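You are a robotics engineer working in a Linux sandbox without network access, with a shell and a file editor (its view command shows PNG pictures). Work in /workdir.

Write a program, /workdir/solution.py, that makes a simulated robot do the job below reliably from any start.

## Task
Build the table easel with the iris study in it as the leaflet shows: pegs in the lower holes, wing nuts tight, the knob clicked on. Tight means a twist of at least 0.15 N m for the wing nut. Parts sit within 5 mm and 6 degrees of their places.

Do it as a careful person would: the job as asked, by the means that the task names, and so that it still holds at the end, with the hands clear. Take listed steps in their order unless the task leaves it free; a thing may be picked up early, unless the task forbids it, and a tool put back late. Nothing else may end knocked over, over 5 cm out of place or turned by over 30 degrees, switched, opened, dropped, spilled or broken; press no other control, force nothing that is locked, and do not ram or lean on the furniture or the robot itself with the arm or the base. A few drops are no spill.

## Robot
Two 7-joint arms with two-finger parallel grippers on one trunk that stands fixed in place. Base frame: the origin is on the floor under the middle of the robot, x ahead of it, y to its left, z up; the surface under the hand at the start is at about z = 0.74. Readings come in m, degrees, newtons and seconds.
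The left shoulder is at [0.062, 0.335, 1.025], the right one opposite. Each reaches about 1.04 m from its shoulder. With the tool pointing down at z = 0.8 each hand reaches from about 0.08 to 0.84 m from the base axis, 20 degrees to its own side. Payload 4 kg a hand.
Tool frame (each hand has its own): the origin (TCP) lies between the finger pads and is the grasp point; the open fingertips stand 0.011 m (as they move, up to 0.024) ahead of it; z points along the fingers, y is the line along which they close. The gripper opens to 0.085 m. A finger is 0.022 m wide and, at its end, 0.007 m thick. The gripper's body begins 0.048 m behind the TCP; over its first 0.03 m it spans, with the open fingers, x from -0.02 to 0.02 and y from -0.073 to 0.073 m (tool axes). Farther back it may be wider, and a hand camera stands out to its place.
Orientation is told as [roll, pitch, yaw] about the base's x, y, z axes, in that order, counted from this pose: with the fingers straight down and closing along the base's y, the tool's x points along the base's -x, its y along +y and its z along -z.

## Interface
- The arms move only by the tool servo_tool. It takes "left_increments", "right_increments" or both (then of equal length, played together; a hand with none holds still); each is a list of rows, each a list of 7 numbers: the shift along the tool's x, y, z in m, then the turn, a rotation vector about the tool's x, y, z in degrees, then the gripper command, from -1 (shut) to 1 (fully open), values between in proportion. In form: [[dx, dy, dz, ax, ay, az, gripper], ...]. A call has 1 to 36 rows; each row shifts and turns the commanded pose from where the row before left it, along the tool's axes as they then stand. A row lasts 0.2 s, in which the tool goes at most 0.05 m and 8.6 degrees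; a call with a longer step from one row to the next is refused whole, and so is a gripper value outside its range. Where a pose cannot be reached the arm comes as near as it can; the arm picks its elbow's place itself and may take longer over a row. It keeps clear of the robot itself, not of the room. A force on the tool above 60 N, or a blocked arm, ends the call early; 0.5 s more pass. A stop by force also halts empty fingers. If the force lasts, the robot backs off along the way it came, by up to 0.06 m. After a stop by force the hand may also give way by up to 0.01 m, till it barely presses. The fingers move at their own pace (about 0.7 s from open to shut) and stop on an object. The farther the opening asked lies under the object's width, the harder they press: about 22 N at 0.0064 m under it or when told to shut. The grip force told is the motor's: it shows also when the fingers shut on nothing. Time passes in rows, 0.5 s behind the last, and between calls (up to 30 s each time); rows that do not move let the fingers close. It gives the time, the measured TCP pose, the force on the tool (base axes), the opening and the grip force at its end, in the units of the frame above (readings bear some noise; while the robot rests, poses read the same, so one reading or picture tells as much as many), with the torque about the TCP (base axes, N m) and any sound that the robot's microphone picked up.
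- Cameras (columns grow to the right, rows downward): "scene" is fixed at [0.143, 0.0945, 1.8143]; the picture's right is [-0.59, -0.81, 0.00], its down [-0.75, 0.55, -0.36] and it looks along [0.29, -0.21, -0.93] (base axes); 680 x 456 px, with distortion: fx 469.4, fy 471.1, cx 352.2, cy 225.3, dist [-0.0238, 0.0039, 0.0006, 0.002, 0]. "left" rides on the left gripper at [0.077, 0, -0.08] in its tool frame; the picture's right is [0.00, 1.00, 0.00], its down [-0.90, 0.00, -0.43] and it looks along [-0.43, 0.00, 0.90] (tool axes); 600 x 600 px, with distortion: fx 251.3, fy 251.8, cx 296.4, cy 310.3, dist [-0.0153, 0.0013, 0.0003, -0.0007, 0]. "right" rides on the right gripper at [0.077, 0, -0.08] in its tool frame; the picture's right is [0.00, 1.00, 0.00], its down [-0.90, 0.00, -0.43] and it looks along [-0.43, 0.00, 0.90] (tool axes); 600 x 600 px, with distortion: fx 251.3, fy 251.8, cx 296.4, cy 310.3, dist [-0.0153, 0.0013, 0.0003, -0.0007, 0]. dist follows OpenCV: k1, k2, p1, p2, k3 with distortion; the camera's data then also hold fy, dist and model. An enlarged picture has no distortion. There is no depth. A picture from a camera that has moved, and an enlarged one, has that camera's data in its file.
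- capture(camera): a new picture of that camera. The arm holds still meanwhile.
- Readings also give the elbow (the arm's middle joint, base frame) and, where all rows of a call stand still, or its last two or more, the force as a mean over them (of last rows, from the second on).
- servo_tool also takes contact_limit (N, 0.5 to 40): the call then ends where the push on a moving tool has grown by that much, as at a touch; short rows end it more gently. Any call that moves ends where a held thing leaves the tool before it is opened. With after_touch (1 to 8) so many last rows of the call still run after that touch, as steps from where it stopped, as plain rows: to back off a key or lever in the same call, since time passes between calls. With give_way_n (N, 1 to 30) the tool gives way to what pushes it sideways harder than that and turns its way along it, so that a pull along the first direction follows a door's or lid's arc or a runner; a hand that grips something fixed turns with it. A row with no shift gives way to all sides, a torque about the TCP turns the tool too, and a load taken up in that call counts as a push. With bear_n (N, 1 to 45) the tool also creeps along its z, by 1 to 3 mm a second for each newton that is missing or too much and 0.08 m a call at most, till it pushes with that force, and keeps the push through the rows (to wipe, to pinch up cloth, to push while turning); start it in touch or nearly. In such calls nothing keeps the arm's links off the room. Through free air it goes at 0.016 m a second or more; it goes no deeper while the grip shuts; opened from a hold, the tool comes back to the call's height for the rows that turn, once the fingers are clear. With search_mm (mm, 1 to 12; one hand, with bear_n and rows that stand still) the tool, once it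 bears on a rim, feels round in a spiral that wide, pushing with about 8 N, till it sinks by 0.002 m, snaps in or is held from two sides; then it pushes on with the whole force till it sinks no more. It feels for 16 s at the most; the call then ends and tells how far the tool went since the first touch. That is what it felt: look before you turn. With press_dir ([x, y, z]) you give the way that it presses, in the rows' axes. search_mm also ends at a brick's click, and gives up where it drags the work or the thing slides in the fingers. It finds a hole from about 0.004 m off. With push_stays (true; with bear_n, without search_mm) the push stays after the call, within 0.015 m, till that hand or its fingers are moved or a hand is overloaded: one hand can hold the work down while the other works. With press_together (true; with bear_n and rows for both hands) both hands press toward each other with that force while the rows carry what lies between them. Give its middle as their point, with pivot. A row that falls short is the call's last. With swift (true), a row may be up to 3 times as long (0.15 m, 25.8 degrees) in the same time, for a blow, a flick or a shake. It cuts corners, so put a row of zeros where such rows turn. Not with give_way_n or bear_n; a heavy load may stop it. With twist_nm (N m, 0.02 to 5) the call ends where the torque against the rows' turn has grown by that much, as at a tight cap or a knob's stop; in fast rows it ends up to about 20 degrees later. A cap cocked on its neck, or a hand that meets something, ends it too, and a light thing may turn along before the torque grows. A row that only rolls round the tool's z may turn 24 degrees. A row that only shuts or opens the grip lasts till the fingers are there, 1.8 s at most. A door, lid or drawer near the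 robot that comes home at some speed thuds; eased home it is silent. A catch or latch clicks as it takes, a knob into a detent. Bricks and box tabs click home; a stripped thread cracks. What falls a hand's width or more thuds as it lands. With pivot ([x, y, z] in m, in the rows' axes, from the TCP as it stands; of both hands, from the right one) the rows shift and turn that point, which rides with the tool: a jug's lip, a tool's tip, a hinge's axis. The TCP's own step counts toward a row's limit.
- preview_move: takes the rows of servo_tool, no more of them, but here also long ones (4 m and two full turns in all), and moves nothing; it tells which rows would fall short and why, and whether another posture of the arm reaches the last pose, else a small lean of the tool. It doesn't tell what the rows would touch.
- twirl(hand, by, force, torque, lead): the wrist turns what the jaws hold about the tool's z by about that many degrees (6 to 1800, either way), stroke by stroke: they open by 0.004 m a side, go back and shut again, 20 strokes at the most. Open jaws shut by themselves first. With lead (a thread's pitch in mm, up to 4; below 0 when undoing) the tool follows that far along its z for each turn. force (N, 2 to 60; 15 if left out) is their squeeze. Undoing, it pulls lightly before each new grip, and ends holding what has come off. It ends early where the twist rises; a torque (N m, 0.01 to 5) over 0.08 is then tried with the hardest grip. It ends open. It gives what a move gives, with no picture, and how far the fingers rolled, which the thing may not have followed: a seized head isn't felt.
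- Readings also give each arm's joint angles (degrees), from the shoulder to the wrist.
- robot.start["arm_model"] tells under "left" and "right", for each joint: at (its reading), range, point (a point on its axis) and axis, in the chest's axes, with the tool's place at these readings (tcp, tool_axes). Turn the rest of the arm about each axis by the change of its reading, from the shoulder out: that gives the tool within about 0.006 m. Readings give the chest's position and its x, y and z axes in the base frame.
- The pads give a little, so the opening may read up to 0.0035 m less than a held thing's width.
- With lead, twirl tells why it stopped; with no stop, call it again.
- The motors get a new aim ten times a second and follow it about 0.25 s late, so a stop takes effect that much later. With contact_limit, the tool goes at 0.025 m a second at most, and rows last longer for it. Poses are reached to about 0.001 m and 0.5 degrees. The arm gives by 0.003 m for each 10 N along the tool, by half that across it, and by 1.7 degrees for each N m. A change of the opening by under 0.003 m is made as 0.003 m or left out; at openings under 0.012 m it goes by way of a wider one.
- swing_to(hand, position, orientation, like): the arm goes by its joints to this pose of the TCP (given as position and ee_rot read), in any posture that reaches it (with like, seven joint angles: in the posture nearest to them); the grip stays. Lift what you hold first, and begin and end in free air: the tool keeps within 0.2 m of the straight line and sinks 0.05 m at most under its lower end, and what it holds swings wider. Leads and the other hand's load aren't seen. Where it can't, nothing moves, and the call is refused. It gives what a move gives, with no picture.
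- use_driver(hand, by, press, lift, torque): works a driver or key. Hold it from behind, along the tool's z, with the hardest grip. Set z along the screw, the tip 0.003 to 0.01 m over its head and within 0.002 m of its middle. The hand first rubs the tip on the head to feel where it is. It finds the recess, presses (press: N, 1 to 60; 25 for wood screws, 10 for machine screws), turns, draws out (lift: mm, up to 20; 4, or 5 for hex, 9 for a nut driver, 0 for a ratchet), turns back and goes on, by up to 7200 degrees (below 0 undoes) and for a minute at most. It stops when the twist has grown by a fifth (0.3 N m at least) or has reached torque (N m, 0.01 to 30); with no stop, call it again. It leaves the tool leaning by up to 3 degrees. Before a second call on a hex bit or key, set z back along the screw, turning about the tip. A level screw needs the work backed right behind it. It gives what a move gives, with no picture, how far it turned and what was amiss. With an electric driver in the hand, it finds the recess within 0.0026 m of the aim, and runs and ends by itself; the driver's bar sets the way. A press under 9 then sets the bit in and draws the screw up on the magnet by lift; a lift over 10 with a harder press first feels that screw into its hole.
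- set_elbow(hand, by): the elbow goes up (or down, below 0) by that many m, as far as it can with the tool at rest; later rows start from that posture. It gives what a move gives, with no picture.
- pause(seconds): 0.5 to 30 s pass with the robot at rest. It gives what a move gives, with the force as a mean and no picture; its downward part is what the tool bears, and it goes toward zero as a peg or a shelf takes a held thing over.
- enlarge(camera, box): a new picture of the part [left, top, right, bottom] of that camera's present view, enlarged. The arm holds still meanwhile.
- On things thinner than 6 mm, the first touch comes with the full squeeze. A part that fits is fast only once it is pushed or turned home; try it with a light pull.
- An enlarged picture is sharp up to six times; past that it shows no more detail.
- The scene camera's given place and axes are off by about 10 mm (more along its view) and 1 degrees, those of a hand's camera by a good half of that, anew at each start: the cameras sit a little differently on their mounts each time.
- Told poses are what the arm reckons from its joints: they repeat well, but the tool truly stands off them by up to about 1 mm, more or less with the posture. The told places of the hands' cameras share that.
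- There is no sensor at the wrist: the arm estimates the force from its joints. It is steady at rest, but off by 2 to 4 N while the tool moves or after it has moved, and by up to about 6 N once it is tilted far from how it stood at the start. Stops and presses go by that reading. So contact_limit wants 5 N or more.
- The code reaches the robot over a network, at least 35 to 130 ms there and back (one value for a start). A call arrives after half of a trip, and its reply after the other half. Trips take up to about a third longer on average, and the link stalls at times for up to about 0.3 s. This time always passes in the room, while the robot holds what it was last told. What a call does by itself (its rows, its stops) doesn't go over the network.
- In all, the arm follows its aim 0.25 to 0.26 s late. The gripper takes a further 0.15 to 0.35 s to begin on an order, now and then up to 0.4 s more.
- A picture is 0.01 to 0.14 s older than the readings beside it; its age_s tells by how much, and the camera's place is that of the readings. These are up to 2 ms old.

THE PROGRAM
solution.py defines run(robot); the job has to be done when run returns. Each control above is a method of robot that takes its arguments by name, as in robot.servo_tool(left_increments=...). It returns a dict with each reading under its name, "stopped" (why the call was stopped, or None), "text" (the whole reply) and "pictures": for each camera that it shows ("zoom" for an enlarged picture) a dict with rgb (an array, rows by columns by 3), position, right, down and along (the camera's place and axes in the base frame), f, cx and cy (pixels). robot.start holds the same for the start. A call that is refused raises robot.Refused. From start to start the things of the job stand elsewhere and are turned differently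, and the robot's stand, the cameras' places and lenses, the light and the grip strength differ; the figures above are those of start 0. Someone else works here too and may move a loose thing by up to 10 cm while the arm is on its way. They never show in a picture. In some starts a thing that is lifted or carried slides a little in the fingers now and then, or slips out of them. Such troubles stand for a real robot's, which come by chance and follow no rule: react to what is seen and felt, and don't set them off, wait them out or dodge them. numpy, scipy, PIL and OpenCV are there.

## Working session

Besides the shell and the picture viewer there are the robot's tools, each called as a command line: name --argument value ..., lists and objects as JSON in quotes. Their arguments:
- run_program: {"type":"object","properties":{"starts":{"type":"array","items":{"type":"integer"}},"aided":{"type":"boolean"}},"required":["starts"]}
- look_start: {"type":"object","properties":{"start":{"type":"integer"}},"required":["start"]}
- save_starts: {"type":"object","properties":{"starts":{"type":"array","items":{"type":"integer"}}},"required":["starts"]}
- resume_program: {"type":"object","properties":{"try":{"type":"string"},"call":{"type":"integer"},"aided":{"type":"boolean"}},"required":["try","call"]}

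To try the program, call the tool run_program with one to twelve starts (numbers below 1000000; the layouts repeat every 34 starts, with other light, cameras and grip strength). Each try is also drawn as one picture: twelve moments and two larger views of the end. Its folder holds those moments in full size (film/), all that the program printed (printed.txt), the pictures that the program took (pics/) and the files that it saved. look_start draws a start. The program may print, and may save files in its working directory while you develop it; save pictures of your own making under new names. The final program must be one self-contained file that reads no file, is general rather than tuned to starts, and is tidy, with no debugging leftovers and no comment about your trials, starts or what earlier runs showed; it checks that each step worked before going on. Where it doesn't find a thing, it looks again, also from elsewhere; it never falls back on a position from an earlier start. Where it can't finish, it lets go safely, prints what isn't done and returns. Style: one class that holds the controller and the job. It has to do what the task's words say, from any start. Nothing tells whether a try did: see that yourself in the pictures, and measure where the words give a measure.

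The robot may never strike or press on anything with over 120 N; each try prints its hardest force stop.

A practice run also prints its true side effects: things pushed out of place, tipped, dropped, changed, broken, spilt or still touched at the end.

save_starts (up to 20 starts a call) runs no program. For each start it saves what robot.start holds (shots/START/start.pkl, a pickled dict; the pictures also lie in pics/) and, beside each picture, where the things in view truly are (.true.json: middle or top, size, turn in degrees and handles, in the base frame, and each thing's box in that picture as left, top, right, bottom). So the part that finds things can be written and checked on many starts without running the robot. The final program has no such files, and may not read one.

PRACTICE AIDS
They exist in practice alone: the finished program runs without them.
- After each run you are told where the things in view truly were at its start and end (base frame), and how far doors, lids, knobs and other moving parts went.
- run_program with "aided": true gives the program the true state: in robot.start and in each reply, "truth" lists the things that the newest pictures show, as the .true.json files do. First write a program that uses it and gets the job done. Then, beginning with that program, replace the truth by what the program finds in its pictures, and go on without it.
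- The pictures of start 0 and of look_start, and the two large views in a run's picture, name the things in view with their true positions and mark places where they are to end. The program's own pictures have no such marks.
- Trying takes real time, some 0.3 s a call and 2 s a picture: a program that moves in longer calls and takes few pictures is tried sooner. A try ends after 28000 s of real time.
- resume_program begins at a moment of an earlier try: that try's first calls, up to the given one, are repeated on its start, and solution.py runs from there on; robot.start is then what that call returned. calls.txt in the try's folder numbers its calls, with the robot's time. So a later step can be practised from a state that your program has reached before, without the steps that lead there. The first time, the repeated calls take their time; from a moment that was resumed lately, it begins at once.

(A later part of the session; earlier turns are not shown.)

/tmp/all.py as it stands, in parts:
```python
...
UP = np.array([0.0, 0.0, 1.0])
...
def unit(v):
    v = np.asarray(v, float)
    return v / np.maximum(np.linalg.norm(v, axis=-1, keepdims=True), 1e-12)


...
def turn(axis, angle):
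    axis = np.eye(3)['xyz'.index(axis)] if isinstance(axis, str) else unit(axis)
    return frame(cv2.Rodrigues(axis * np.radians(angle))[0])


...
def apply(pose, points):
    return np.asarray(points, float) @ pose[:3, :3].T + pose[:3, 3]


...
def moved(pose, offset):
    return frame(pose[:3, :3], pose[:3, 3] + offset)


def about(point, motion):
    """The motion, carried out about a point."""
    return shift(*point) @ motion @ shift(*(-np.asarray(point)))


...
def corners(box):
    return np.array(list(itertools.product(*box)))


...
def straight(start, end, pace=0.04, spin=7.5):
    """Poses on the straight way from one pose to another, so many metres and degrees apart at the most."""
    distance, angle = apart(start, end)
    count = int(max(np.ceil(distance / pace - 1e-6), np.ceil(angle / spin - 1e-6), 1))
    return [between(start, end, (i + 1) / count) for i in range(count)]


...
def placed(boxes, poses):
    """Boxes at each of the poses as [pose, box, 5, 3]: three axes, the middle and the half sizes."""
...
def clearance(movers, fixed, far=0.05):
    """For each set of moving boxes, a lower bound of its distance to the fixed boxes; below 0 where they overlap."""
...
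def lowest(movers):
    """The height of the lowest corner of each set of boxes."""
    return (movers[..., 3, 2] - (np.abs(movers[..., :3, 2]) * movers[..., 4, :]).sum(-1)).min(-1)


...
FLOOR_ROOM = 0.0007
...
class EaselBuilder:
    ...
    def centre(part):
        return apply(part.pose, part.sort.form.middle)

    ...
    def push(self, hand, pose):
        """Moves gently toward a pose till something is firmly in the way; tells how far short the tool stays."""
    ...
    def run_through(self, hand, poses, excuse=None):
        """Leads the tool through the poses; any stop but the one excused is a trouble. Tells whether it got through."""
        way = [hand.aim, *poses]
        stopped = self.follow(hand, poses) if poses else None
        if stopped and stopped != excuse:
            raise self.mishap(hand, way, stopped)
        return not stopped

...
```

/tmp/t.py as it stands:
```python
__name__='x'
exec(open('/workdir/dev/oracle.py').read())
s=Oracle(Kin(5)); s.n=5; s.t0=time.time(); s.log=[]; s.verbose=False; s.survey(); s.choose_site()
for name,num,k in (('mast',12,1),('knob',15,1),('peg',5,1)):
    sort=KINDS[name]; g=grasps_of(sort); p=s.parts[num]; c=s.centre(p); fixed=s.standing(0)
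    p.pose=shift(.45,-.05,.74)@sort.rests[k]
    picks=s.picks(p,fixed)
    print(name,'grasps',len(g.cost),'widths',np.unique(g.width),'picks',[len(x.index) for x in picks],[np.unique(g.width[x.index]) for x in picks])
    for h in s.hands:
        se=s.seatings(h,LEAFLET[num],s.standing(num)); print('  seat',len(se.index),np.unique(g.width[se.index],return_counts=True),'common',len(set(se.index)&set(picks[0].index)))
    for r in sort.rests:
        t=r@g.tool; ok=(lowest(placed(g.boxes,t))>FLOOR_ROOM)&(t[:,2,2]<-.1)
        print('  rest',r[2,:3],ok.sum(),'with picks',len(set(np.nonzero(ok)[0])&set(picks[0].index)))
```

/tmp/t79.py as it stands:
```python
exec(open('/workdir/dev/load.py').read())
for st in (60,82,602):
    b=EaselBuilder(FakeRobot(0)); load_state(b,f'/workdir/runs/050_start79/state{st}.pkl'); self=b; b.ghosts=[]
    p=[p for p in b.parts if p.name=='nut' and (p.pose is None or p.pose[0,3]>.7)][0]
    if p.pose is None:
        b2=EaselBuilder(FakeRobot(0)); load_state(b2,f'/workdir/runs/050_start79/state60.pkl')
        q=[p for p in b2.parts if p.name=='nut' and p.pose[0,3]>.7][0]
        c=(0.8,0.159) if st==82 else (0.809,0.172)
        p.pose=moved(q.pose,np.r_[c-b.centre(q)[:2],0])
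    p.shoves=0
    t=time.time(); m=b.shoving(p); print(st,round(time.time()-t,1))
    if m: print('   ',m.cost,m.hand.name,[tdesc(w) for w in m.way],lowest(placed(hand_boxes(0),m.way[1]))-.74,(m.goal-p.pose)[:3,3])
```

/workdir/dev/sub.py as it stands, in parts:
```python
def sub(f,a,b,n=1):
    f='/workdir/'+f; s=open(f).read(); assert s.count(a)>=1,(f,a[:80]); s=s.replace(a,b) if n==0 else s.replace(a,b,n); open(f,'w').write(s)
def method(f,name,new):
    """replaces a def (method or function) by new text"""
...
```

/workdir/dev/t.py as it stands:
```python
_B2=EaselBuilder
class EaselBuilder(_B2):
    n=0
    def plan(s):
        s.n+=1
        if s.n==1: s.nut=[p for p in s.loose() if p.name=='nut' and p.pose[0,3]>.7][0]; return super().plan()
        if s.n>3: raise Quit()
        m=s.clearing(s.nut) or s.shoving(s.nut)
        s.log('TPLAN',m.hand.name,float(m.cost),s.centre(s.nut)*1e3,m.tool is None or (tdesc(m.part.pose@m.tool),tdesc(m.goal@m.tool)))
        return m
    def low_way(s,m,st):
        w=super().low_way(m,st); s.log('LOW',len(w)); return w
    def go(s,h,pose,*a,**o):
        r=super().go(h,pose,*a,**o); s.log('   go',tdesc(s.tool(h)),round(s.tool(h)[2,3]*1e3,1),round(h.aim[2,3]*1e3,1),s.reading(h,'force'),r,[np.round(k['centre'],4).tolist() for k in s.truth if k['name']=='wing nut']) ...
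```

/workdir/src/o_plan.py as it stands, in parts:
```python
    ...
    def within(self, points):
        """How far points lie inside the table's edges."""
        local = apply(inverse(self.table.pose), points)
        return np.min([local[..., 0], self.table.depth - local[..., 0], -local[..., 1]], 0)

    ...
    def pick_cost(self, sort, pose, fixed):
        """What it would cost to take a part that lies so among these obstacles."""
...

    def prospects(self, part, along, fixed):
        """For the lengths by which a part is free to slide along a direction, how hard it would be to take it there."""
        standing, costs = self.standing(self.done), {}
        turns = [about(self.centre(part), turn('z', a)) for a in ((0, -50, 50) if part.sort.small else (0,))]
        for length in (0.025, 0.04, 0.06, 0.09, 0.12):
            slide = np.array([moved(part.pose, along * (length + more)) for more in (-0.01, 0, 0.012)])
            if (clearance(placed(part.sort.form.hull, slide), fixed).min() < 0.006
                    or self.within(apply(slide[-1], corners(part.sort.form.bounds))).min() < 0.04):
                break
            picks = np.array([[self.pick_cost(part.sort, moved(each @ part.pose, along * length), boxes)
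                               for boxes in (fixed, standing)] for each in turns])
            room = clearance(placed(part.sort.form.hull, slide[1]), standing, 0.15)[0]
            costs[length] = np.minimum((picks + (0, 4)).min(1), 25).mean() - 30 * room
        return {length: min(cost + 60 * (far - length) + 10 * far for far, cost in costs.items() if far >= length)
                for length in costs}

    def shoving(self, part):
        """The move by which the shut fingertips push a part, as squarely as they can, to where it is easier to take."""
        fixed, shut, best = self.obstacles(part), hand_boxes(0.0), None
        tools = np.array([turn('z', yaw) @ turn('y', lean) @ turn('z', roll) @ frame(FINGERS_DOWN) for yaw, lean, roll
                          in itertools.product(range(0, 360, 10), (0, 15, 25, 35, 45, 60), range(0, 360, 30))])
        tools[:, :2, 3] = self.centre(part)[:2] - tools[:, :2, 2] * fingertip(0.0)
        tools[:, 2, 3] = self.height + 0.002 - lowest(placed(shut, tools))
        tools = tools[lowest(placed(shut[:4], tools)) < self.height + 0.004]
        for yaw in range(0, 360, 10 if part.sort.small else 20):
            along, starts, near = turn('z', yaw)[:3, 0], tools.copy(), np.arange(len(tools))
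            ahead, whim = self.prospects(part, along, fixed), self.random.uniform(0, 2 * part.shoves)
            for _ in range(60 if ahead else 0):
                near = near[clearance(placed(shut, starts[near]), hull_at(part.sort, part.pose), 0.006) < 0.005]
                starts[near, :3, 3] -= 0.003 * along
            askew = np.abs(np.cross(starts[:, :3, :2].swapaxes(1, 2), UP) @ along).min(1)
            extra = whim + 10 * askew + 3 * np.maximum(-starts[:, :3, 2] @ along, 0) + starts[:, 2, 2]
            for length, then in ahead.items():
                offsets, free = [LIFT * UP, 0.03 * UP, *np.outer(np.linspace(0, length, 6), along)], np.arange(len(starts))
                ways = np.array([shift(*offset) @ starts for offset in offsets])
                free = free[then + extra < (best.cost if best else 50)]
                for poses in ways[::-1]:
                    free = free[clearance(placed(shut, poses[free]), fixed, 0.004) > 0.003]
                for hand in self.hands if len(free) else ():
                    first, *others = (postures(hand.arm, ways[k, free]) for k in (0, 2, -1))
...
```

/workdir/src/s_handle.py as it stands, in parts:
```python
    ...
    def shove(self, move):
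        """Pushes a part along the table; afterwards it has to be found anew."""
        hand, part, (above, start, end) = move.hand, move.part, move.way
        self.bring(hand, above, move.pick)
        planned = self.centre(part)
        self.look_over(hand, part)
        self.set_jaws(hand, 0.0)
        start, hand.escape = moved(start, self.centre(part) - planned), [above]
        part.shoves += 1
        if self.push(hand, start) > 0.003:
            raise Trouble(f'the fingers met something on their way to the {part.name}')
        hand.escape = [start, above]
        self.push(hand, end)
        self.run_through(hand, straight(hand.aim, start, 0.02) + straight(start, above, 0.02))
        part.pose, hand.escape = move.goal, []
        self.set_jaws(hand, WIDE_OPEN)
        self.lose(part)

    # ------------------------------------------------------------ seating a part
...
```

resume_program --try "050_start79" --call 74 --aided true

```text
start 79: the program ran to its end; ended at 290 s after 38 calls; force stops 0; side effects: none; picture: runs/052_start79/film.png
truly, at the start (base frame, m): weighted easel sole middle [0.698, 0.013, 0.754], turned -38.0 degrees; easel foot middle [0.564, 0.106, 0.766], turned -39.0 degrees; easel upright middle [0.605, 0.221, 0.749], turned -44.0 degrees; ledge peg middle [0.505, 0.128, 0.747], turned -59.0 degrees; easel foot middle [0.701, -0.108, 0.766], turned 46.0 degrees; easel upright middle [0.855, -0.168, 0.749], turned -46.0 degrees; ledge peg middle [0.638, -0.125, 0.747], turned -77.0 degrees; picture ledge middle [0.952, -0.222, 0.748], turned 29.0 degrees; top rail middle [0.739, -0.247, 0.746], turned -51.0 degrees; easel mast middle [0.512, 0.202, 0.752], turned -134.0 degrees; iris study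 middle [0.701, 0.185, 0.819], turned -42.0 degrees; picture clamp middle [0.431, 0.038, 0.749], turned -139.0 degrees; brush trough middle [0.447, 0.215, 0.748], turned 44.0 degrees; wing nut middle [0.562, -0.071, 0.746], turned -104.0 degrees; wing nut middle [0.784, 0.173, 0.746], turned 72.0 degrees; mast knob middle [0.554, 0.018, 0.748], turned 170.0 degrees
truly, at the end (base frame, m): weighted easel sole middle [0.698, 0.013, 0.754], turned -38.0 degrees; easel foot middle [0.564, 0.106, 0.766], turned -39.0 degrees; easel upright middle [0.605, 0.221, 0.749], turned -44.0 degrees; ledge peg middle [0.505, 0.128, 0.747], turned -59.0 degrees; easel foot middle [0.795, 0.03, 0.766], turned 43.0 degrees; easel upright middle [0.855, -0.168, 0.749], turned -46.0 degrees; ledge peg middle [0.46, -0.02, 0.747], turned -40.0 degrees; picture ledge middle [0.952, -0.222, 0.748], turned 29.0 degrees; top rail middle [0.739, -0.247, 0.746], turned -51.0 degrees; easel mast middle [0.512, 0.202, 0.752], turned -134.0 degrees; iris study middle [0.701, 0.185, 0.819], turned -42.0 degrees; picture clamp middle [0.431, 0.038, 0.749], turned -139.0 degrees; brush trough middle [0.447, 0.215, 0.748], turned 44.0 degrees; wing nut middle [0.379, 0.081, 0.749], turned -138.0 degrees; wing nut middle [0.719, 0.301, 0.746], turned 119.0 degrees; mast knob middle [0.48, 0.079, 0.748], turned -121.0 degrees
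ush'] F [-1.7 -1.3 -0.3] stopped in row 7 (left hand): the force on the tool changed by as much [] []
[235 #91]    go (0.763,0.212,0.771) tilt 35 dir -80 camup -0.3 771.3 768.4 [-1.7 -1.3 -0.3] stopped in row 7 (left hand): the force on the tool changed by as much as was asked; the commanded pose now lies on the row's line, as far along as the tool got [[0.379, 0.081, 0.749], [0.756, 0.207, 0.746]]
[238 #92]    go (0.734,0.260,0.771) tilt 35 dir -79 camup -0.3 770.7 768.3 [-1.9 -1.1  0.2] None [[0.379, 0.081, 0.749], [0.744, 0.225, 0.746]]
[238 #92]   push shove left 2.49 F [-1.9 -1.1  0.2]
[241 #93]     OFF ['advance', 'advance', 'shove', 'run_through'] 3.64 0.43 F [-1.8  0.8 -1. ] [ -6.7  72.4 -28.   32.7  -8.4  69.6 -38.3] time: 240.7
[242 #94]   LOSE nut shove
[242 #95]   detect left 0.72 [('nut', [0.746, 0.223, 0.746])] cpu 0.66
[242 #95] TPLAN left 9.21 [745.72 222.59 746.5 ] ('(0.736,0.233,0.766) tilt 60 dir -65 camup 0.9', '(0.710,0.309,0.766) tilt 60 dir -60 camup 0.9')
[254 #97]     swing 3 left [ -7.  56. -28.  30. -11.  86. -48.] -> [ -1. -10.   8.  56. -44.  71. 104.] off [ 1. -0.  0.  0.  0. -0. -0.] 
[259 #98]     OFF ['advance', 'pick', 'travel', 'run_through'] 3.34 0.62 F [-2.2 -0.2 -0.2] [-12.   61.9   5.6  75.2 -78.3  65.3 131.8] time: 259.4
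[259 #99]   look nut mark 0.91 True share 0.88 scores [12, 43, -2, 2, 24, -6] up [-0.  1.  0.] moved [-4.31 -0.15] 0.91 true [ 0.53 -1.31 -0.5 ]
[259 #100]   verify scene sole 0.63, foot 0.91, foot 0.81, upright 1.00, (upright 1.00), peg 0.82, peg 0.77, trough 0.73, ledge 0.97, rail 0.98, nut 0.84, nut 0.69, mast 0.87, study 0.90, clamp 0.93, (knob 0.88)
[264 #102]    go (0.737,0.233,0.766) tilt 60 dir -66 camup 0.9 766.0 765.7 [-3.  -0.3 -1. ] None [[0.379, 0.081, 0.749], [0.746, 0.221, 0.746]]
[265 #103] LOW 5
[268 #106]   hold True 78 0.73 slid [-0.17 -0.68 -0.4 ] [ 0.37 -0.   -0.42] true [ 0.01 -1.82 -0.35]
[271 #108]    go (0.710,0.309,0.766) tilt 60 dir -60 camup 0.9 765.9 764.8 [-2.3  1.2  2.6] None [[0.379, 0.081, 0.749], [0.72, 0.299, 0.746]]
[274 #111]   look nut mark 0.88 True share 0.91 scores [34, -4] up [0. 1. 0.] moved [-1.81  2.06] 1.2 true [ 0.46 -1.37 -0.5 ]
[274 #111]   verify left 
[290 #112]     swing 3 left [-19.  60.   6.  82. -79.  66. 137.] -> [ -40.    2.    0.   92.    0.   86. -150.] off [ 7. -0.  8.  0. -0.  0.  1.] 
Not done: sole, foot, foot, upright, upright, peg, peg, trough, ledge, rail, nut, nut, mast, study, clamp, knob.
[290 #112] END cpu 41.94 wall 157.49 MB 179
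```

```bash
cd /workdir; head -24 runs/052_start79/printed.txt | cut -c1-330
```

```text
[156 #74] PLAN shove nut left 3.65 (0.802,0.155,0.768) tilt 35 dir -80 camup -0.3 (0.742,0.259,0.768) tilt 35 dir -80 camup -0.3
[187 #77]   look nut mark 0.87 True share 0.86 scores [41, -10] up [0. 1. 0.] moved [-0.54 -0.2 ] 0.62 true [-0.15 -1.49 -0.5 ]
[193 #79]    go (0.801,0.154,0.768) tilt 35 dir -80 camup -0.3 768.1 768.3 [-1.9  0.7  0.2] None [[0.379, 0.081, 0.749], [0.784, 0.173, 0.746]]
[196 #80]     call servo_tool ['push'] F [-2.2  1.4  0.5] stopped in row 12 (left hand): the force on the tool changed by as muc [] []
[196 #80]    go (0.779,0.195,0.772) tilt 35 dir -80 camup -0.3 771.6 771.6 [-2.2  1.4  0.5] stopped in row 12 (left hand): the force on the tool changed by as much as was asked; the commanded pose now lies on the row's line, as far along as the tool got [[0.379, 0.081, 0.749], [0.774, 0.185, 0.746]]
[197 #81]     call servo_tool ['push'] F [-2.6 -0.8 -0.1] stopped in row 4 (left hand): the force on the tool changed by as much [] []
[197 #81]    go (0.774,0.203,0.772) tilt 35 dir -80 camup -0.3 772.0 771.2 [-2.6 -0.8 -0.1] stopped in row 4 (left hand): the force on the tool changed by as much as was asked; the commanded pose now lies on the row's line, as far along as the tool got [[0.379, 0.081, 0.749], [0.773, 0.185, 0.746]]
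[200 #82]    go (0.742,0.258,0.769) tilt 35 dir -80 camup -0.3 769.2 768.4 [ 0.   0.  -0.4] None [[0.379, 0.081, 0.749], [0.772, 0.187, 0.746]]
[205 #84]   LOSE nut shove
[205 #85]   detect left 0.72 [('nut', [0.776, 0.18, 0.746])] cpu 0.63
[205 #85] TPLAN left 3.94 [775.81 179.68 746.5 ] True
[225 #87]   look nut mark 0.54 True share 0.48 scores [7, 5, -8, 6, 5, -14] up [-0.  1.  0.] moved [-0.45 -0.02] 0.6 true [ 0.63 -1.56 -0.5 ]
[230 #89]    go (0.794,0.156,0.768) tilt 35 dir -80 camup -0.3 767.7 768.4 [-2.   0.7  0.7] None [[0.379, 0.081, 0.749], [0.776, 0.178, 0.746]]
[233 #90]     call servo_tool ['push'] F [-2.   0.7  0.5] stopped in row 10 (left hand): the force on the tool changed by as muc [] []
[233 #90]    go (0.774,0.192,0.769) tilt 35 dir -80 camup -0.3 768.8 768.4 [-2.   0.7  0.5] stopped in row 10 (left hand): the force on the tool changed by as much as was asked; the commanded pose now lies on the row's line, as far along as the tool got [[0.379, 0.081, 0.749], [0.766, 0.192, 0.746]]
[235 #91]     call servo_tool ['push'] F [-1.7 -1.3 -0.3] stopped in row 7 (left hand): the force on the tool changed by as much [] []
[235 #91]    go (0.763,0.212,0.771) tilt 35 dir -80 camup -0.3 771.3 768.4 [-1.7 -1.3 -0.3] stopped in row 7 (left hand): the force on the tool changed by as much as was asked; the commanded pose now lies on the row's line, as far along as the tool got [[0.379, 0.081, 0.749], [0.756, 0.207, 0.746]]
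[238 #92]    go (0.734,0.260,0.771) tilt 35 dir -79 camup -0.3 770.7 768.3 [-1.9 -1.1  0.2] None [[0.379, 0.081, 0.749], [0.744, 0.225, 0.746]]
[238 #92]   push shove left 2.49 F [-1.9 -1.1  0.2]
[241 #93]     OFF ['advance', 'advance', 'shove', 'run_through'] 3.64 0.43 F [-1.8  0.8 -1. ] [ -6.7  72.4 -28.   32.7  -8.4  69.6 -38.3] time: 240.7
[242 #94]   LOSE nut shove
[242 #95]   detect left 0.72 [('nut', [0.746, 0.223, 0.746])] cpu 0.66
[242 #95] TPLAN left 9.21 [745.72 222.59 746.5 ] ('(0.736,0.233,0.766) tilt 60 dir -65 camup 0.9', '(0.710,0.309,0.766) tilt 60 dir -60 camup 0.9')
[254 #97]     swing 3 left [ -7.  56. -28.  30. -11.  86. -48.] -> [ -1. -10.   8.  56. -44.  71. 104.] off [ 1. -0.  0.  0.  0. -0. -0.] 
```

```bash
cd /workdir; export OMP_NUM_THREADS=1; python3 - <<'EOF'
exec(open('/workdir/dev/sub.py').read())
sub('src/o_plan.py',"3 * np.maximum(-starts[:, :3, 2] @ along, 0) +","15 * np.maximum(-starts[:, :3, 2] @ along, 0) ** 2 +")
EOF
python3 /tmp/t79.py
```

```text
60 20.5
    6.391476801359887 left ['(0.802,0.155,0.838) tilt 35 dir -80 camup -0.3', '(0.802,0.155,0.768) tilt 35 dir -80 camup -0.3', '(0.742,0.259,0.768) tilt 35 dir -80 camup -0.3'] [0.002] [-0.06    0.1039  0.    ]
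82 20.3
    7.407218178585071 left ['(0.824,0.189,0.836) tilt 35 dir -60 camup 0.0', '(0.824,0.189,0.766) tilt 35 dir -60 camup 0.0', '(0.803,0.176,0.766) tilt 35 dir -60 camup 0.0'] [0.002] [-0.0217 -0.0125  0.    ]
602 15.6
    3.1732068910291273 right ['(0.794,0.131,0.835) tilt 45 dir 70 camup -0.0', '(0.794,0.131,0.765) tilt 45 dir 70 camup -0.0', '(0.802,0.154,0.765) tilt 45 dir 70 camup -0.0'] [0.002] [0.0086 0.0235 0.    ]
```

```bash
cd /workdir; export OMP_NUM_THREADS=1; python3 - <<'EOF'
exec(open('/workdir/dev/sub.py').read())
sub('src/o_plan.py',"15 * np.maximum(-starts[:, :3, 2] @ along, 0) ** 2 +","8 * np.maximum(-starts[:, :3, 2] @ along, 0) ** 2 +")
sub('src/o_plan.py',"tools[:, 2, 3] = self.height + 0.002 - lowest(placed(shut, tools))","tools[:, 2, 3] = self.height + FLOOR_ROOM - lowest(placed(shut, tools))")
sub('src/o_plan.py',"tools = tools[lowest(placed(shut[:4], tools)) < self.height + 0.004]","tools = tools[lowest(placed(shut[4:], tools)) > self.height + 0.003]")
EOF
./build.sh dev/aid.py dev/log.py dev/t.py
```

```text
3393 solution.py
```

resume_program --try "050_start79" --call 74 --aided true

```text
start 79: the program ran to its end; ended at 278 s after 36 calls; force stops 0; side effects: none; picture: runs/053_start79/film.png
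truly, at the start (base frame, m): weighted easel sole middle [0.698, 0.013, 0.754], turned -38.0 degrees; easel foot middle [0.564, 0.106, 0.766], turned -39.0 degrees; easel upright middle [0.605, 0.221, 0.749], turned -44.0 degrees; ledge peg middle [0.505, 0.128, 0.747], turned -59.0 degrees; easel foot middle [0.701, -0.108, 0.766], turned 46.0 degrees; easel upright middle [0.855, -0.168, 0.749], turned -46.0 degrees; ledge peg middle [0.638, -0.125, 0.747], turned -77.0 degrees; picture ledge middle [0.952, -0.222, 0.748], turned 29.0 degrees; top rail middle [0.739, -0.247, 0.746], turned -51.0 degrees; easel mast middle [0.512, 0.202, 0.752], turned -134.0 degrees; iris study middle [0.701, 0.185, 0.819], turned -42.0 degrees; picture clamp middle [0.431, 0.038, 0.749], turned -139.0 degrees; brush trough middle [0.447, 0.215, 0.748], turned 44.0 degrees; wing nut middle [0.562, -0.071, 0.746], turned -104.0 degrees; wing nut middle [0.784, 0.173, 0.746], turned 72.0 degrees; mast knob middle [0.554, 0.018, 0.748], turned 170.0 degrees
truly, at the end (base frame, m): weighted easel sole middle [0.698, 0.013, 0.754], turned -38.0 degrees; easel foot middle [0.564, 0.106, 0.766], turned -39.0 degrees; easel upright middle [0.605, 0.221, 0.749], turned -44.0 degrees; ledge peg middle [0.505, 0.128, 0.747], turned -59.0 degrees; easel foot middle [0.795, 0.03, 0.766], turned 43.0 degrees; easel upright middle [0.855, -0.168, 0.749], turned -46.0 degrees; ledge peg middle [0.46, -0.02, 0.747], turned -40.0 degrees; picture ledge middle [0.952, -0.222, 0.748], turned 29.0 degrees; top rail middle [0.739, -0.247, 0.746], turned -51.0 degrees; easel mast middle [0.512, 0.202, 0.752], turned -134.0 degrees; iris study middle [0.701, 0.185, 0.819], turned -42.0 degrees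; picture clamp middle [0.431, 0.038, 0.749], turned -139.0 degrees; brush trough middle [0.447, 0.215, 0.748], turned 44.0 degrees; wing nut middle [0.379, 0.081, 0.749], turned -138.0 degrees; wing nut middle [0.732, 0.242, 0.746], turned 88.0 degrees; mast knob middle [0.48, 0.079, 0.748], turned -121.0 degrees
]]
[262 #102]     call servo_tool ['push'] F [-2.5  0.5 -1.8] stopped in row 11 (left hand): the force on the tool changed by as muc [] []
[262 #102]    go (0.751,0.218,0.770) tilt 25 dir -90 camup -0.2 770.5 770.5 [-2.5  0.5 -1.8] stopped in row 11 (left hand): the force on the tool changed by as much as was asked; the commanded pose now lies on the row's line, as far along as the tool got [[0.379, 0.081, 0.749], [0.742, 0.223, 0.746]]
[264 #103]     call servo_tool ['push'] F [-2.1  0.6  1.3] stopped in row 4 (left hand): the force on the tool changed by as much [] []
[264 #103]    go (0.745,0.229,0.772) tilt 25 dir -89 camup -0.2 772.0 769.7 [-2.1  0.6  1.3] stopped in row 4 (left hand): the force on the tool changed by as much as was asked; the commanded pose now lies on the row's line, as far along as the tool got [[0.379, 0.081, 0.749], [0.739, 0.228, 0.746]]
[265 #104]     call servo_tool ['push'] F [-1.7 -0.7  2.5] stopped in row 3 (left hand): the force on the tool changed by as much [] []
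[265 #104]    go (0.743,0.233,0.773) tilt 25 dir -89 camup -0.2 772.6 772.6 [-1.7 -0.7  2.5] stopped in row 3 (left hand): the force on the tool changed by as much as was asked; the commanded pose now lies on the row's line, as far along as the tool got [[0.379, 0.081, 0.749], [0.737, 0.232, 0.746]]
[266 #105]     call servo_tool ['push'] F [-1.2  1.4  3.3] stopped in row 4 (left hand): the force on the tool changed by as much [] []
[266 #105]    go (0.740,0.237,0.772) tilt 25 dir -89 camup -0.2 772.2 771.6 [-1.2  1.4  3.3] stopped in row 4 (left hand): the force on the tool changed by as much as was asked; the commanded pose now lies on the row's line, as far along as the tool got [[0.379, 0.081, 0.749], [0.734, 0.236, 0.746]]
[268 #106]     call servo_tool ['push'] F [-0.5 -0.2  0.6] stopped in row 4 (left hand): the force on the tool changed by as much [] []
[268 #106]    go (0.735,0.243,0.772) tilt 25 dir -91 camup -0.2 772.4 772.4 [-0.5 -0.2  0.6] stopped in row 4 (left hand): the force on the tool changed by as much as was asked; the commanded pose now lies on the row's line, as far along as the tool got [[0.379, 0.081, 0.749], [0.729, 0.242, 0.746]]
[268 #106]   push shove left 20.79 F [-0.5 -0.2  0.6]
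[272 #108]   LOSE nut shove
[272 #109]   detect left 0.72 [('nut', [0.731, 0.243, 0.746])] cpu 0.55
Not done: sole, foot, foot, upright, upright, peg, peg, trough, ledge, rail, nut, nut, mast, study, clamp, knob.
[278 #110] END cpu 47.64 wall 153.26 MB 178
```

```bash
cd /workdir; head -24 runs/053_start79/printed.txt | cut -c1-330
```

```text
[156 #74] PLAN shove nut left 4.39 (0.803,0.152,0.767) tilt 35 dir -80 camup -0.3 (0.743,0.256,0.767) tilt 35 dir -80 camup -0.3
[184 #77]   look nut mark 0.87 True share 0.85 scores [40, -10] up [0. 1. 0.] moved [-0.54 -0.2 ] 0.8 true [-0.14 -1.46 -0.5 ]
[189 #79]    go (0.803,0.152,0.767) tilt 35 dir -80 camup -0.3 766.7 767.0 [-1.3  0.5  1.1] None [[0.379, 0.081, 0.749], [0.784, 0.173, 0.746]]
[193 #80]     call servo_tool ['push'] F [-2.3  0.  -1.2] stopped in row 13 (left hand): the force on the tool changed by as muc [] []
[193 #80]    go (0.775,0.201,0.769) tilt 35 dir -79 camup -0.3 769.4 767.0 [-2.3  0.  -1.2] stopped in row 13 (left hand): the force on the tool changed by as much as was asked; the commanded pose now lies on the row's line, as far along as the tool got [[0.379, 0.081, 0.749], [0.765, 0.193, 0.746]]
[194 #81]     call servo_tool ['push'] F [-2.   0.4 -0.1] stopped in row 5 (left hand): the force on the tool changed by as much [] []
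[194 #81]    go (0.768,0.213,0.772) tilt 35 dir -79 camup -0.3 772.0 772.0 [-2.   0.4 -0.1] stopped in row 5 (left hand): the force on the tool changed by as much as was asked; the commanded pose now lies on the row's line, as far along as the tool got [[0.379, 0.081, 0.749], [0.767, 0.193, 0.746]]
[197 #82]    go (0.744,0.256,0.765) tilt 35 dir -80 camup -0.3 765.4 767.0 [-1.  -0.7 -0.8] None [[0.379, 0.081, 0.749], [0.764, 0.195, 0.746]]
[197 #82]   push shove left 1.71 F [-1.  -0.7 -0.8]
[202 #84]   LOSE nut shove
[202 #85]   detect left 0.72 [('nut', [0.774, 0.179, 0.746])] cpu 0.57
[202 #85] TPLAN left 5.48 [773.54 179.42 745.7 ] True
[218 #87]   look nut mark 0.91 True share 0.9 scores [43, -12] up [-0.    0.86 -0.52] moved [-0.1  -0.46] 0.14 true [ 0.56 -0.94  0.3 ]
[223 #89]    go (0.791,0.159,0.766) tilt 35 dir -80 camup -0.3 766.2 767.0 [-2.  -2.2  0.1] None [[0.379, 0.081, 0.749], [0.774, 0.178, 0.746]]
[226 #90]     call servo_tool ['push'] F [-1.7 -0.9  1.7] stopped in row 12 (left hand): the force on the tool changed by as muc [] []
[226 #90]    go (0.767,0.199,0.768) tilt 35 dir -80 camup -0.3 768.3 767.0 [-1.7 -0.9  1.7] stopped in row 12 (left hand): the force on the tool changed by as much as was asked; the commanded pose now lies on the row's line, as far along as the tool got [[0.379, 0.081, 0.749], [0.758, 0.199, 0.746]]
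[228 #91]     call servo_tool ['push'] F [-2.5 -1.2 -1.1] stopped in row 4 (left hand): the force on the tool changed by as much [] []
[228 #91]    go (0.762,0.206,0.770) tilt 35 dir -80 camup -0.3 769.7 767.1 [-2.5 -1.2 -1.1] stopped in row 4 (left hand): the force on the tool changed by as much as was asked; the commanded pose now lies on the row's line, as far along as the tool got [[0.379, 0.081, 0.749], [0.753, 0.209, 0.746]]
[230 #92]     call servo_tool ['push'] F [-0.6  0.5  1.1] stopped in row 7 (left hand): the force on the tool changed by as much [] []
[230 #92]    go (0.752,0.224,0.771) tilt 35 dir -80 camup -0.3 771.5 771.5 [-0.6  0.5  1.1] stopped in row 7 (left hand): the force on the tool changed by as much as was asked; the commanded pose now lies on the row's line, as far along as the tool got [[0.379, 0.081, 0.749], [0.748, 0.217, 0.746]]
[231 #93]     call servo_tool ['push'] F [-1.3 -0.1  0. ] stopped in row 4 (left hand): the force on the tool changed by as much [] []
[231 #93]    go (0.748,0.231,0.773) tilt 36 dir -80 camup -0.3 772.9 770.7 [-1.3 -0.1  0. ] stopped in row 4 (left hand): the force on the tool changed by as much as was asked; the commanded pose now lies on the row's line, as far along as the tool got [[0.379, 0.081, 0.749], [0.746, 0.219, 0.746]]
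[233 #94]    go (0.731,0.263,0.769) tilt 36 dir -80 camup -0.3 768.6 767.0 [-2.9 -0.6 -0.4] None [[0.379, 0.081, 0.749], [0.745, 0.22, 0.746]]
[233 #94]   push shove left 1.69 F [-2.9 -0.6 -0.4]
```

```bash
cd /workdir; export OMP_NUM_THREADS=1; python3 - <<'EOF'
exec(open('/workdir/dev/sub.py').read())
method('src/o_plan.py','prospects','''
    def prospects(self, part, along, fixed):
        """For the lengths by which a part is free to slide along a direction, how hard it would be to take it there.

        A small part may turn on the way, and be left behind.
        """
        standing, costs = self.standing(self.done), {}
        outcomes = [(about(self.centre(part), turn('z', angle)) @ part.pose, share)
                    for angle, share in ((0, 1), (-50, 0.85), (50, 0.7))[:3 if part.sort.small else 1]]
        for length in (0.025, 0.04, 0.06, 0.09, 0.12):
            slide = np.array([moved(part.pose, along * (length + more)) for more in (-0.01, 0, 0.012)])
            if (clearance(placed(part.sort.form.hull, slide), fixed).min() < 0.006
                    or self.within(apply(slide[-1], corners(part.sort.form.bounds))).min() < 0.04):
                break
            picks = np.array([[self.pick_cost(part.sort, moved(pose, along * length * share), boxes)
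                               for boxes in (fixed, standing)] for pose, share in outcomes])
            room = clearance(placed(part.sort.form.hull, slide[1]), standing, 0.15)[0]
            costs[length] = np.minimum((picks + (0, 4)).min(1), 25).mean() - 30 * room
        return {length: min(cost + 60 * (far - length) + 10 * far for far, cost in costs.items() if far >= length)
                for length in costs}
''')
sub('src/s_handle.py','''        hand.escape = [start, above]
        self.push(hand, end)
        self.run_through(hand, straight(hand.aim, start, 0.02) + straight(start, above, 0.02))
''','''        self.push(hand, end)
        back = moved(hand.aim, 0.01 * unit((start - end)[:3, 3]))
        way = [back, moved(back, 0.03 * UP), moved(start, 0.03 * UP), above]
        hand.escape = way[1:]
        self.run_through(hand, [back] + [pose for a, b in zip(way, way[1:]) for pose in straight(a, b, 0.02)])
''')
EOF
python3 /tmp/t79.py; grep -n "mast" runs/050_start80/printed.txt | head -5; awk '/PLAN 12 mast/{f=1} f' runs/050_start80/printed.txt | cut -c1-230 | head -90
```

```text
60 14.9
    4.684902653452133 left ['(0.803,0.152,0.837) tilt 35 dir -80 camup -0.3', '(0.803,0.152,0.767) tilt 35 dir -80 camup -0.3', '(0.743,0.256,0.767) tilt 35 dir -80 camup -0.3'] [0.0007] [-0.06    0.1039  0.    ]
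82 15.8
    6.431471988885446 left ['(0.812,0.133,0.837) tilt 35 dir -80 camup -0.3', '(0.812,0.133,0.767) tilt 35 dir -80 camup -0.3', '(0.771,0.246,0.767) tilt 35 dir -80 camup -0.3'] [0.0007] [-0.041   0.1128  0.    ]
602 13.6
    4.628855646050068 right ['(0.808,0.129,0.837) tilt 45 dir 70 camup -0.6', '(0.808,0.129,0.767) tilt 45 dir 70 camup -0.6', '(0.804,0.154,0.767) tilt 45 dir 70 camup -0.6'] [0.0007] [-0.0043  0.0246  0.    ]
1:[31 #19]   detect left 0.7 [('sole', [0.686, -0.027, 0.754]), ('foot', [0.533, 0.067, 0.766]), ('foot', [0.611, -0.088, 0.766]), ('upright', [0.477, 0.098, 0.749]), ('peg', [0.544, -0.139, 0.747]), ('trough', [0.463, 0.22, 0.748]), ('mast', [0.431, 0.122, 0.752]), ('clamp', [0.411, -0.054, 0.749])] cpu 5.07
9:[31 #19]   LOSE mast sight_in
11:[31 #19]   detect scene 0.75 [('sole', [0.696, -0.018, 0.754]), ('foot', [0.539, 0.075, 0.766]), ('foot', [0.62, -0.08, 0.766]), ('upright', [0.82, -0.158, 0.749]), ('upright', [0.483, 0.107, 0.749]), ('peg', [0.553, -0.133, 0.747]), ('peg', [0.606, -0.209, 0.747]), ('trough', [0.468, 0.228, 0.748]), ('nut', [0.345, 0.105, 0.746]), ('nut', [0.655, -0.223, 0.746]), ('mast', [0.436, 0.129, 0.752]), ('study', [0.665, 0.169, 0.82]), ('clamp', [0.418, -0.048, 0.749])] cpu 11.39
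20:[63 #22]   verify scene sole 0.84, foot 0.95, (foot 0.00), upright 0.97, upright 0.89, (peg 0.00), (peg 0.00), trough 0.96, ledge 0.98, rail 0.99, nut 0.87, (nut 0.00), mast 0.98, study 0.90, clamp 0.79, (knob 1.00)
26:[81 #36]   verify scene sole 0.76, (foot 0.97), foot 0.95, upright 0.97, upright 0.79, (peg 0.00), peg 0.89, trough 0.97, ledge 0.98, rail 0.99, (nut 0.00), nut 0.83, mast 0.88, study 0.90, (clamp 0.00), (knob 0.00)
[994 #583] PLAN 12 mast left seat 1.83 w 10 (0.506,0.199,0.767) tilt 45 dir -135 camup 0.7 | (0.571,-0.072,0.974) tilt 45 dir -15 camup -0.7 cpu 0.8
[1008 #587]   look mast mark 0.98 True share 0.97 scores [80, 80] up [1. 0. 0.] moved [0.65 0.16] 0.08 true 
[1008 #588]   verify scene mast 0.95, study 0.91, clamp 0.90, knob 0.96
[1015 #592]     call servo_tool ['advance', 'pick', 'run_through'] F [ 1.9  0.4 -1.9] stopped in row 5 (left hand): the held thing left the tool; the comman [] []
[1015 #592]   LOSE mast feel_load
With 12 parts in place: the mast slipped out of the fingers.
[1020 #596]   detect left 0.72 [('mast', [0.429, 0.122, 0.752])] cpu 0.52
[1020 #596] PLAN 12 mast left seat 2.46 w 10 (0.363,0.056,0.769) tilt 30 dir 45 camup -0.5 | (0.569,-0.071,0.969) tilt 60 dir -15 camup 0.9 cpu 0.57
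[1028 #597]     swing 3 left [ -9.  58. -14.  71. -19.  85. 141.] -> [ 49.  38. -20. 108.  48.  59.  34.] off [ 1. -0.  1. -0. -1. -0.  1.] 
[1028 #598]   look mast mark 0.93 True share 0.88 scores [75, 77] up [1. 0. 0.] moved [-0.1   1.32] 0.08 true 
[1028 #598]   verify left 
[1028 #599]   verify scene mast 0.94, study 0.91, clamp 0.89, (knob 0.00)
[1040 #605]   hold True 165 0.7 slid [1.29 0.01 1.87] [ 0.22  1.79 -0.14] true 
[1040 #605]   easel 44 0.93 [ -0.04   3.08   0.01 -13.7 ]
[1050 #608]   WATCH (0.426,-0.309,0.967) tilt 85 dir 60 camup -0.0
[1050 #610]   REHOLD True 249 0.82 [ 0.19 -0.04 -2.72] [ 0.   -1.35 -0.  ]
[1050 #610]   meas approach off [ -4.63   0.35 222.68] [-0.02  1.39 -0.28] part [249.     0.82] mates [227.     0.89] F [ 0.   0.8 -0.4]
[1053 #613]   meas sink off [ -2.16  -0.51 200.12] [-0.32  0.38 -0.2 ] part [264.     0.88] mates [254.     0.81] F [-1.   2.6  0.9]
[1056 #614]   sink [  0.14   1.32 202.08] end [  0.81   0.82 205.36]
[1057 #617]   meas sink off [ -0.01  -0.45 186.05] [-0.41 -0.12  0.32] part [255.     0.88] mates [209.     0.88] F [-0.6  1.2  1.6]
[1063 #620]   meas sink off [ 0.33 -1.69 90.54] [-1.07  0.04  0.06] part [304.     0.81] mates [177.     0.96] F [-1.1  3.   0.3]
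[1066 #621]   sink [-0.46 -0.29 91.81] end [ 1.18 -0.31 94.81]
[1067 #624]   meas sink off [-0.29 -1.28 75.65] [-0.96  0.16 -0.03] part [271.     0.83] mates [183.     0.94] F [-0.5  2.6  0.4]
[1071 #627]   meas sink off [-0.7  -1.86 28.16] [-0.62  0.05 -0.17] part [236.     0.79] mates [194.     0.94] F [-0.2  2.1  0.6]
[1074 #628]   sink [ 0.  0. 28.] end [-0.27  0.08 31.89]
[1076 #629]     call servo_tool ['push', 'push'] F [1.2 1.6 0.8] stopped in row 5 (left hand): the force on the tool changed by as much [] []
[1077 #630]     call servo_tool ['push', 'push'] F [0.5 1.7 0.3] stopped in row 3 (left hand): the force on the tool changed by as much [] []
[1077 #630]   push sink left 10.38 F [0.5 1.7 0.3]
[1077 #632]   meas sink off [-0.11 -2.53  9.4 ] [-0.75 -0.01  0.44] part [249.     0.63] mates [222.     0.95] F [0.5 1.7 0.3]
[1081 #635]   REHOLD True 243 0.69 [ 0.2  -0.    0.26] [-0.11 -0.39  0.05]
[1081 #635]   meas sink off [-1.51 -2.58 14.17] [-0.85  0.54  0.19] part [245.     0.69] mates [226.     0.95] F [ 0.   1.3 -0.7]
[1086 #636]   sink [-0.  0. 28.] end [-0.37 -1.1  31.38]
[1088 #637]     call servo_tool ['push', 'push'] F [-0.7  1.  -0.1] stopped in row 5 (left hand): the force on the tool changed by as much [] []
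[1089 #638]     call servo_tool ['push', 'push'] F [-1.   1.5 -0.3] stopped in row 3 (left hand): the force on the tool changed by as much [] []
[1089 #638]   push sink left 10.31 F [-1.   1.5 -0.3]
[1089 #640]   REHOLD True 246 0.67 [-0.24 -0.05 -1.17] [ 0.01 -0.6   0.03]
[1089 #640]   meas sink off [-1.53 -2.58  9.42] [-0.8   0.35  0.35] part [247.     0.66] mates [225.     0.95] F [-1.   1.5 -0.3]
[1093 #643]   meas sink off [-1.17 -3.29 14.9 ] [-0.94  0.23  0.71] part [244.     0.69] mates [214.     0.95] F [ 0.7  0.8 -1.3]
[1098 #644]   sink [-0.1  0.1 28. ] end [ 0.09 -0.14 31.38]
[1100 #645]     call servo_tool ['push', 'push'] F [-0.4  0.7  1.3] stopped in row 5 (left hand): the force on the tool changed by as much [] []
[1101 #646]     call servo_tool ['push', 'push'] F [ 0.6 -0.2  0. ] stopped in row 3 (left hand): the force on the tool changed by as much [] []
[1101 #646]   push sink left 10.17 F [ 0.6 -0.2  0. ]
[1101 #648]   REHOLD True 255 0.65 [-0.44  0.25 -1.2 ] [-0.1  -0.58 -0.14]
[1101 #648]   meas sink off [-1.29 -3.21  9.35] [-0.9   0.27 -0.44] part [257.     0.66] mates [223.     0.95] F [ 0.6 -0.2  0. ]
[1105 #651]   meas sink off [-1.02 -3.15 15.25] [-0.97  0.15 -0.76] part [249.     0.67] mates [216.     0.95] F [ 2.4  0.8 -0.9]
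[1111 #652]   sink [-0.2  0.  28. ] end [-0.45 -0.13 31.1 ]
[1112 #653]     call servo_tool ['push', 'push'] F [0.8 2.4 1.5] stopped in row 5 (left hand): the force on the tool changed by as much [] []
[1113 #654]     call servo_tool ['push', 'push'] F [0.2 2.3 0.6] stopped in row 3 (left hand): the force on the tool changed by as much [] []
[1113 #654]   push sink left 10.72 F [0.2 2.3 0.6]
[1113 #656]   meas sink off [-1.6  -2.79  9.38] [-0.79  0.33  0.22] part [249.     0.65] mates [225.     0.96] F [0.2 2.3 0.6]
[1118 #659]   REHOLD True 251 0.65 [0.83 0.31 0.22] [-0.13  1.08 -0.13]
[1118 #659]   meas sink off [ 0.82 -3.43 15.72] [-1.03 -0.65 -0.04] part [249.     0.65] mates [215.     0.93] F [ 0.1  0.5 -1.1]
[1122 #660]   sink [ 0.11  0.5  28.  ] end [-0.72  0.1  31.23]
[1124 #661]     call servo_tool ['push', 'push'] F [-1.4  0.9  0. ] stopped in row 5 (left hand): the force on the tool changed by as much [] []
[1125 #662]     call servo_tool ['push', 'push'] F [-0.8 -0.6  0. ] stopped in row 3 (left hand): the force on the tool changed by as much [] []
[1125 #662]   push sink left 10.77 F [-0.8 -0.6  0. ]
[1125 #664]   meas sink off [-0.1  -3.61  9.56] [-1.07 -0.22 -0.09] part [261.     0.63] mates [224.     0.94] F [-0.8 -0.6  0. ]
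[1130 #667]   REHOLD True 216 0.73 [ 7.12 -0.12 -3.33] [-0.01 -0.69 -0.16]
[1130 #667]   meas sink off [-1.69 -3.27 22.58] [-1.21  0.7  -0.19] part [217.     0.69] mates [207.    0.9] F [-1.4 -0.2 -1.6]
[1133 #668]     OFF ['advance', 'seat', 'sink', 'run_through'] 3.59 0.27 F [2.5 0.4 3.4] [  56.7   31.6    4.5  110.9  114.2   35.7 -141.8] time: 1132.7
[1133 #668]   sink [ 0.21  0.5  28.  ] end [ 0.4  -0.39 34.49]
[1134 #669]     call servo_tool ['push', 'push'] F [1.5 1.1 0.7] stopped in row 3 (left hand): the force on the tool changed by as much [] []
[1135 #670]     call servo_tool ['push', 'push'] F [0.6 2.2 2.6] stopped in row 4 (left hand): the force on the tool changed by as much [] []
[1136 #671]     call servo_tool ['push', 'push'] F [1.7 0.5 2. ] stopped in row 3 (left hand): the force on the tool changed by as much [] []
[1136 #671]   push sink left 17.92 F [1.7 0.5 2. ]
[1136 #673]   REHOLD True 215 0.66 [ 0.05  0.33 -1.67] [-0.05 -0.59 -0.22]
[1136 #673]   meas sink off [-1.26 -3.43 17.93] [-1.17  0.18 -0.02] part [215.     0.64] mates [199.     0.89] F [1.7 0.5 2. ]
[1141 #676]   meas sink off [-0.96 -2.7  19.42] [-1.08  0.04 -0.4 ] part [218.     0.69] mates [198.     0.88] F [ 2.1  0.2 -0.4]
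[1145 #677]   sink [-0.59  0.31 28.  ] end [-0.66  0.14 33.69]
[1147 #678]     call servo_tool ['push', 'push'] F [-2.9  1.6  1.5] stopped in row 5 (left hand): the force on the tool changed by as much [] []
[1148 #679]     call servo_tool ['push', 'push'] F [-0.6  1.2  1.6] stopped in row 3 (left hand): the force on the tool changed by as much [] []
[1148 #679]   push sink left 16.38 F [-0.6  1.2  1.6]
[1148 #681]   meas sink off [-1.49 -2.93 16.07] [-1.07  0.25  0.26] part [223.    0.7] mates [193.    0.9] F [-0.6  1.2  1.6]
[1152 #684]   REHOLD True 228 0.68 [-1.56  0.43  1.73] [-0.52  0.47  0.05]
[1152 #684]   meas sink off [-0.98 -2.66 18.22] [-0.94  0.11 -0.3 ] part [227.     0.66] mates [190.     0.92] F [ 1.5  0.7 -1.9]
[1157 #685]   sink [ 0.41  0.49 28.  ] end [ 0.52  0.   32.11]
[1158 #686]     call servo_tool ['push', 'push'] F [ 0.1  1.9 -1.6] stopped in row 3 (left hand): the force on the tool changed by as much [] []
[1160 #687]     call servo_tool ['push', 'push'] F [-1.5  0.1  0.9] stopped in row 4 (left hand): the force on the tool changed by as much [] []
[1161 #688]     call servo_tool ['push', 'push'] F [-1.1  0.8  0.7] stopped in row 3 (left hand): the force on the tool changed by as much [] []
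[1161 #688]   push sink left 14.44 F [-1.1  0.8  0.7]
[1161 #690]   REHOLD True 227 0.62 [ 1.08  0.03 -2.62] [-0.3  -0.38  0.02]
[1161 #690]   meas sink off [-0.85 -4.35 16.08] [-1.18 -0.03 -0.14] part [227.     0.63] mates [192.     0.89] F [-1.1  0.8  0.7]
[1165 #693]   meas sink off [-1.02 -3.71 17.58] [-1.07  0.15  0.21] part [227.     0.67] mates [186.     0.91] F [ 1.1  2.2 -2.3]
[1169 #694]   sink [-0.8   0.21 28.  ] end [-0.81  0.06 32.58]
[1171 #695]     call servo_tool ['push', 'push'] F [-0.3  0.1  0.3] stopped in row 5 (left hand): the force on the tool changed by as much [] []
[1172 #696]     call servo_tool ['push', 'push'] F [-0.5  0.8 -0.1] stopped in row 3 (left hand): the force on the tool changed by as much [] []
[1172 #696]   push sink left 14.13 F [-0.5  0.8 -0.1]
[1172 #698]   meas sink off [-1.26 -4.15  8.17] [-1.05  0.2  -0.09] part [248.     0.63] mates [223.     0.92] F [-0.5  0.8 -0.1]
[1176 #701]   meas sink off [-1.18 -4.19 13.06] [-1.21  0.15 -0.06] part [240.     0.68] mates [212.     0.91] F [-0.2 -0.1 -2.5]
[1181 #702]   sink [ 0.51  0.49 28.  ] end [-0.1   0.37 32.58]
```

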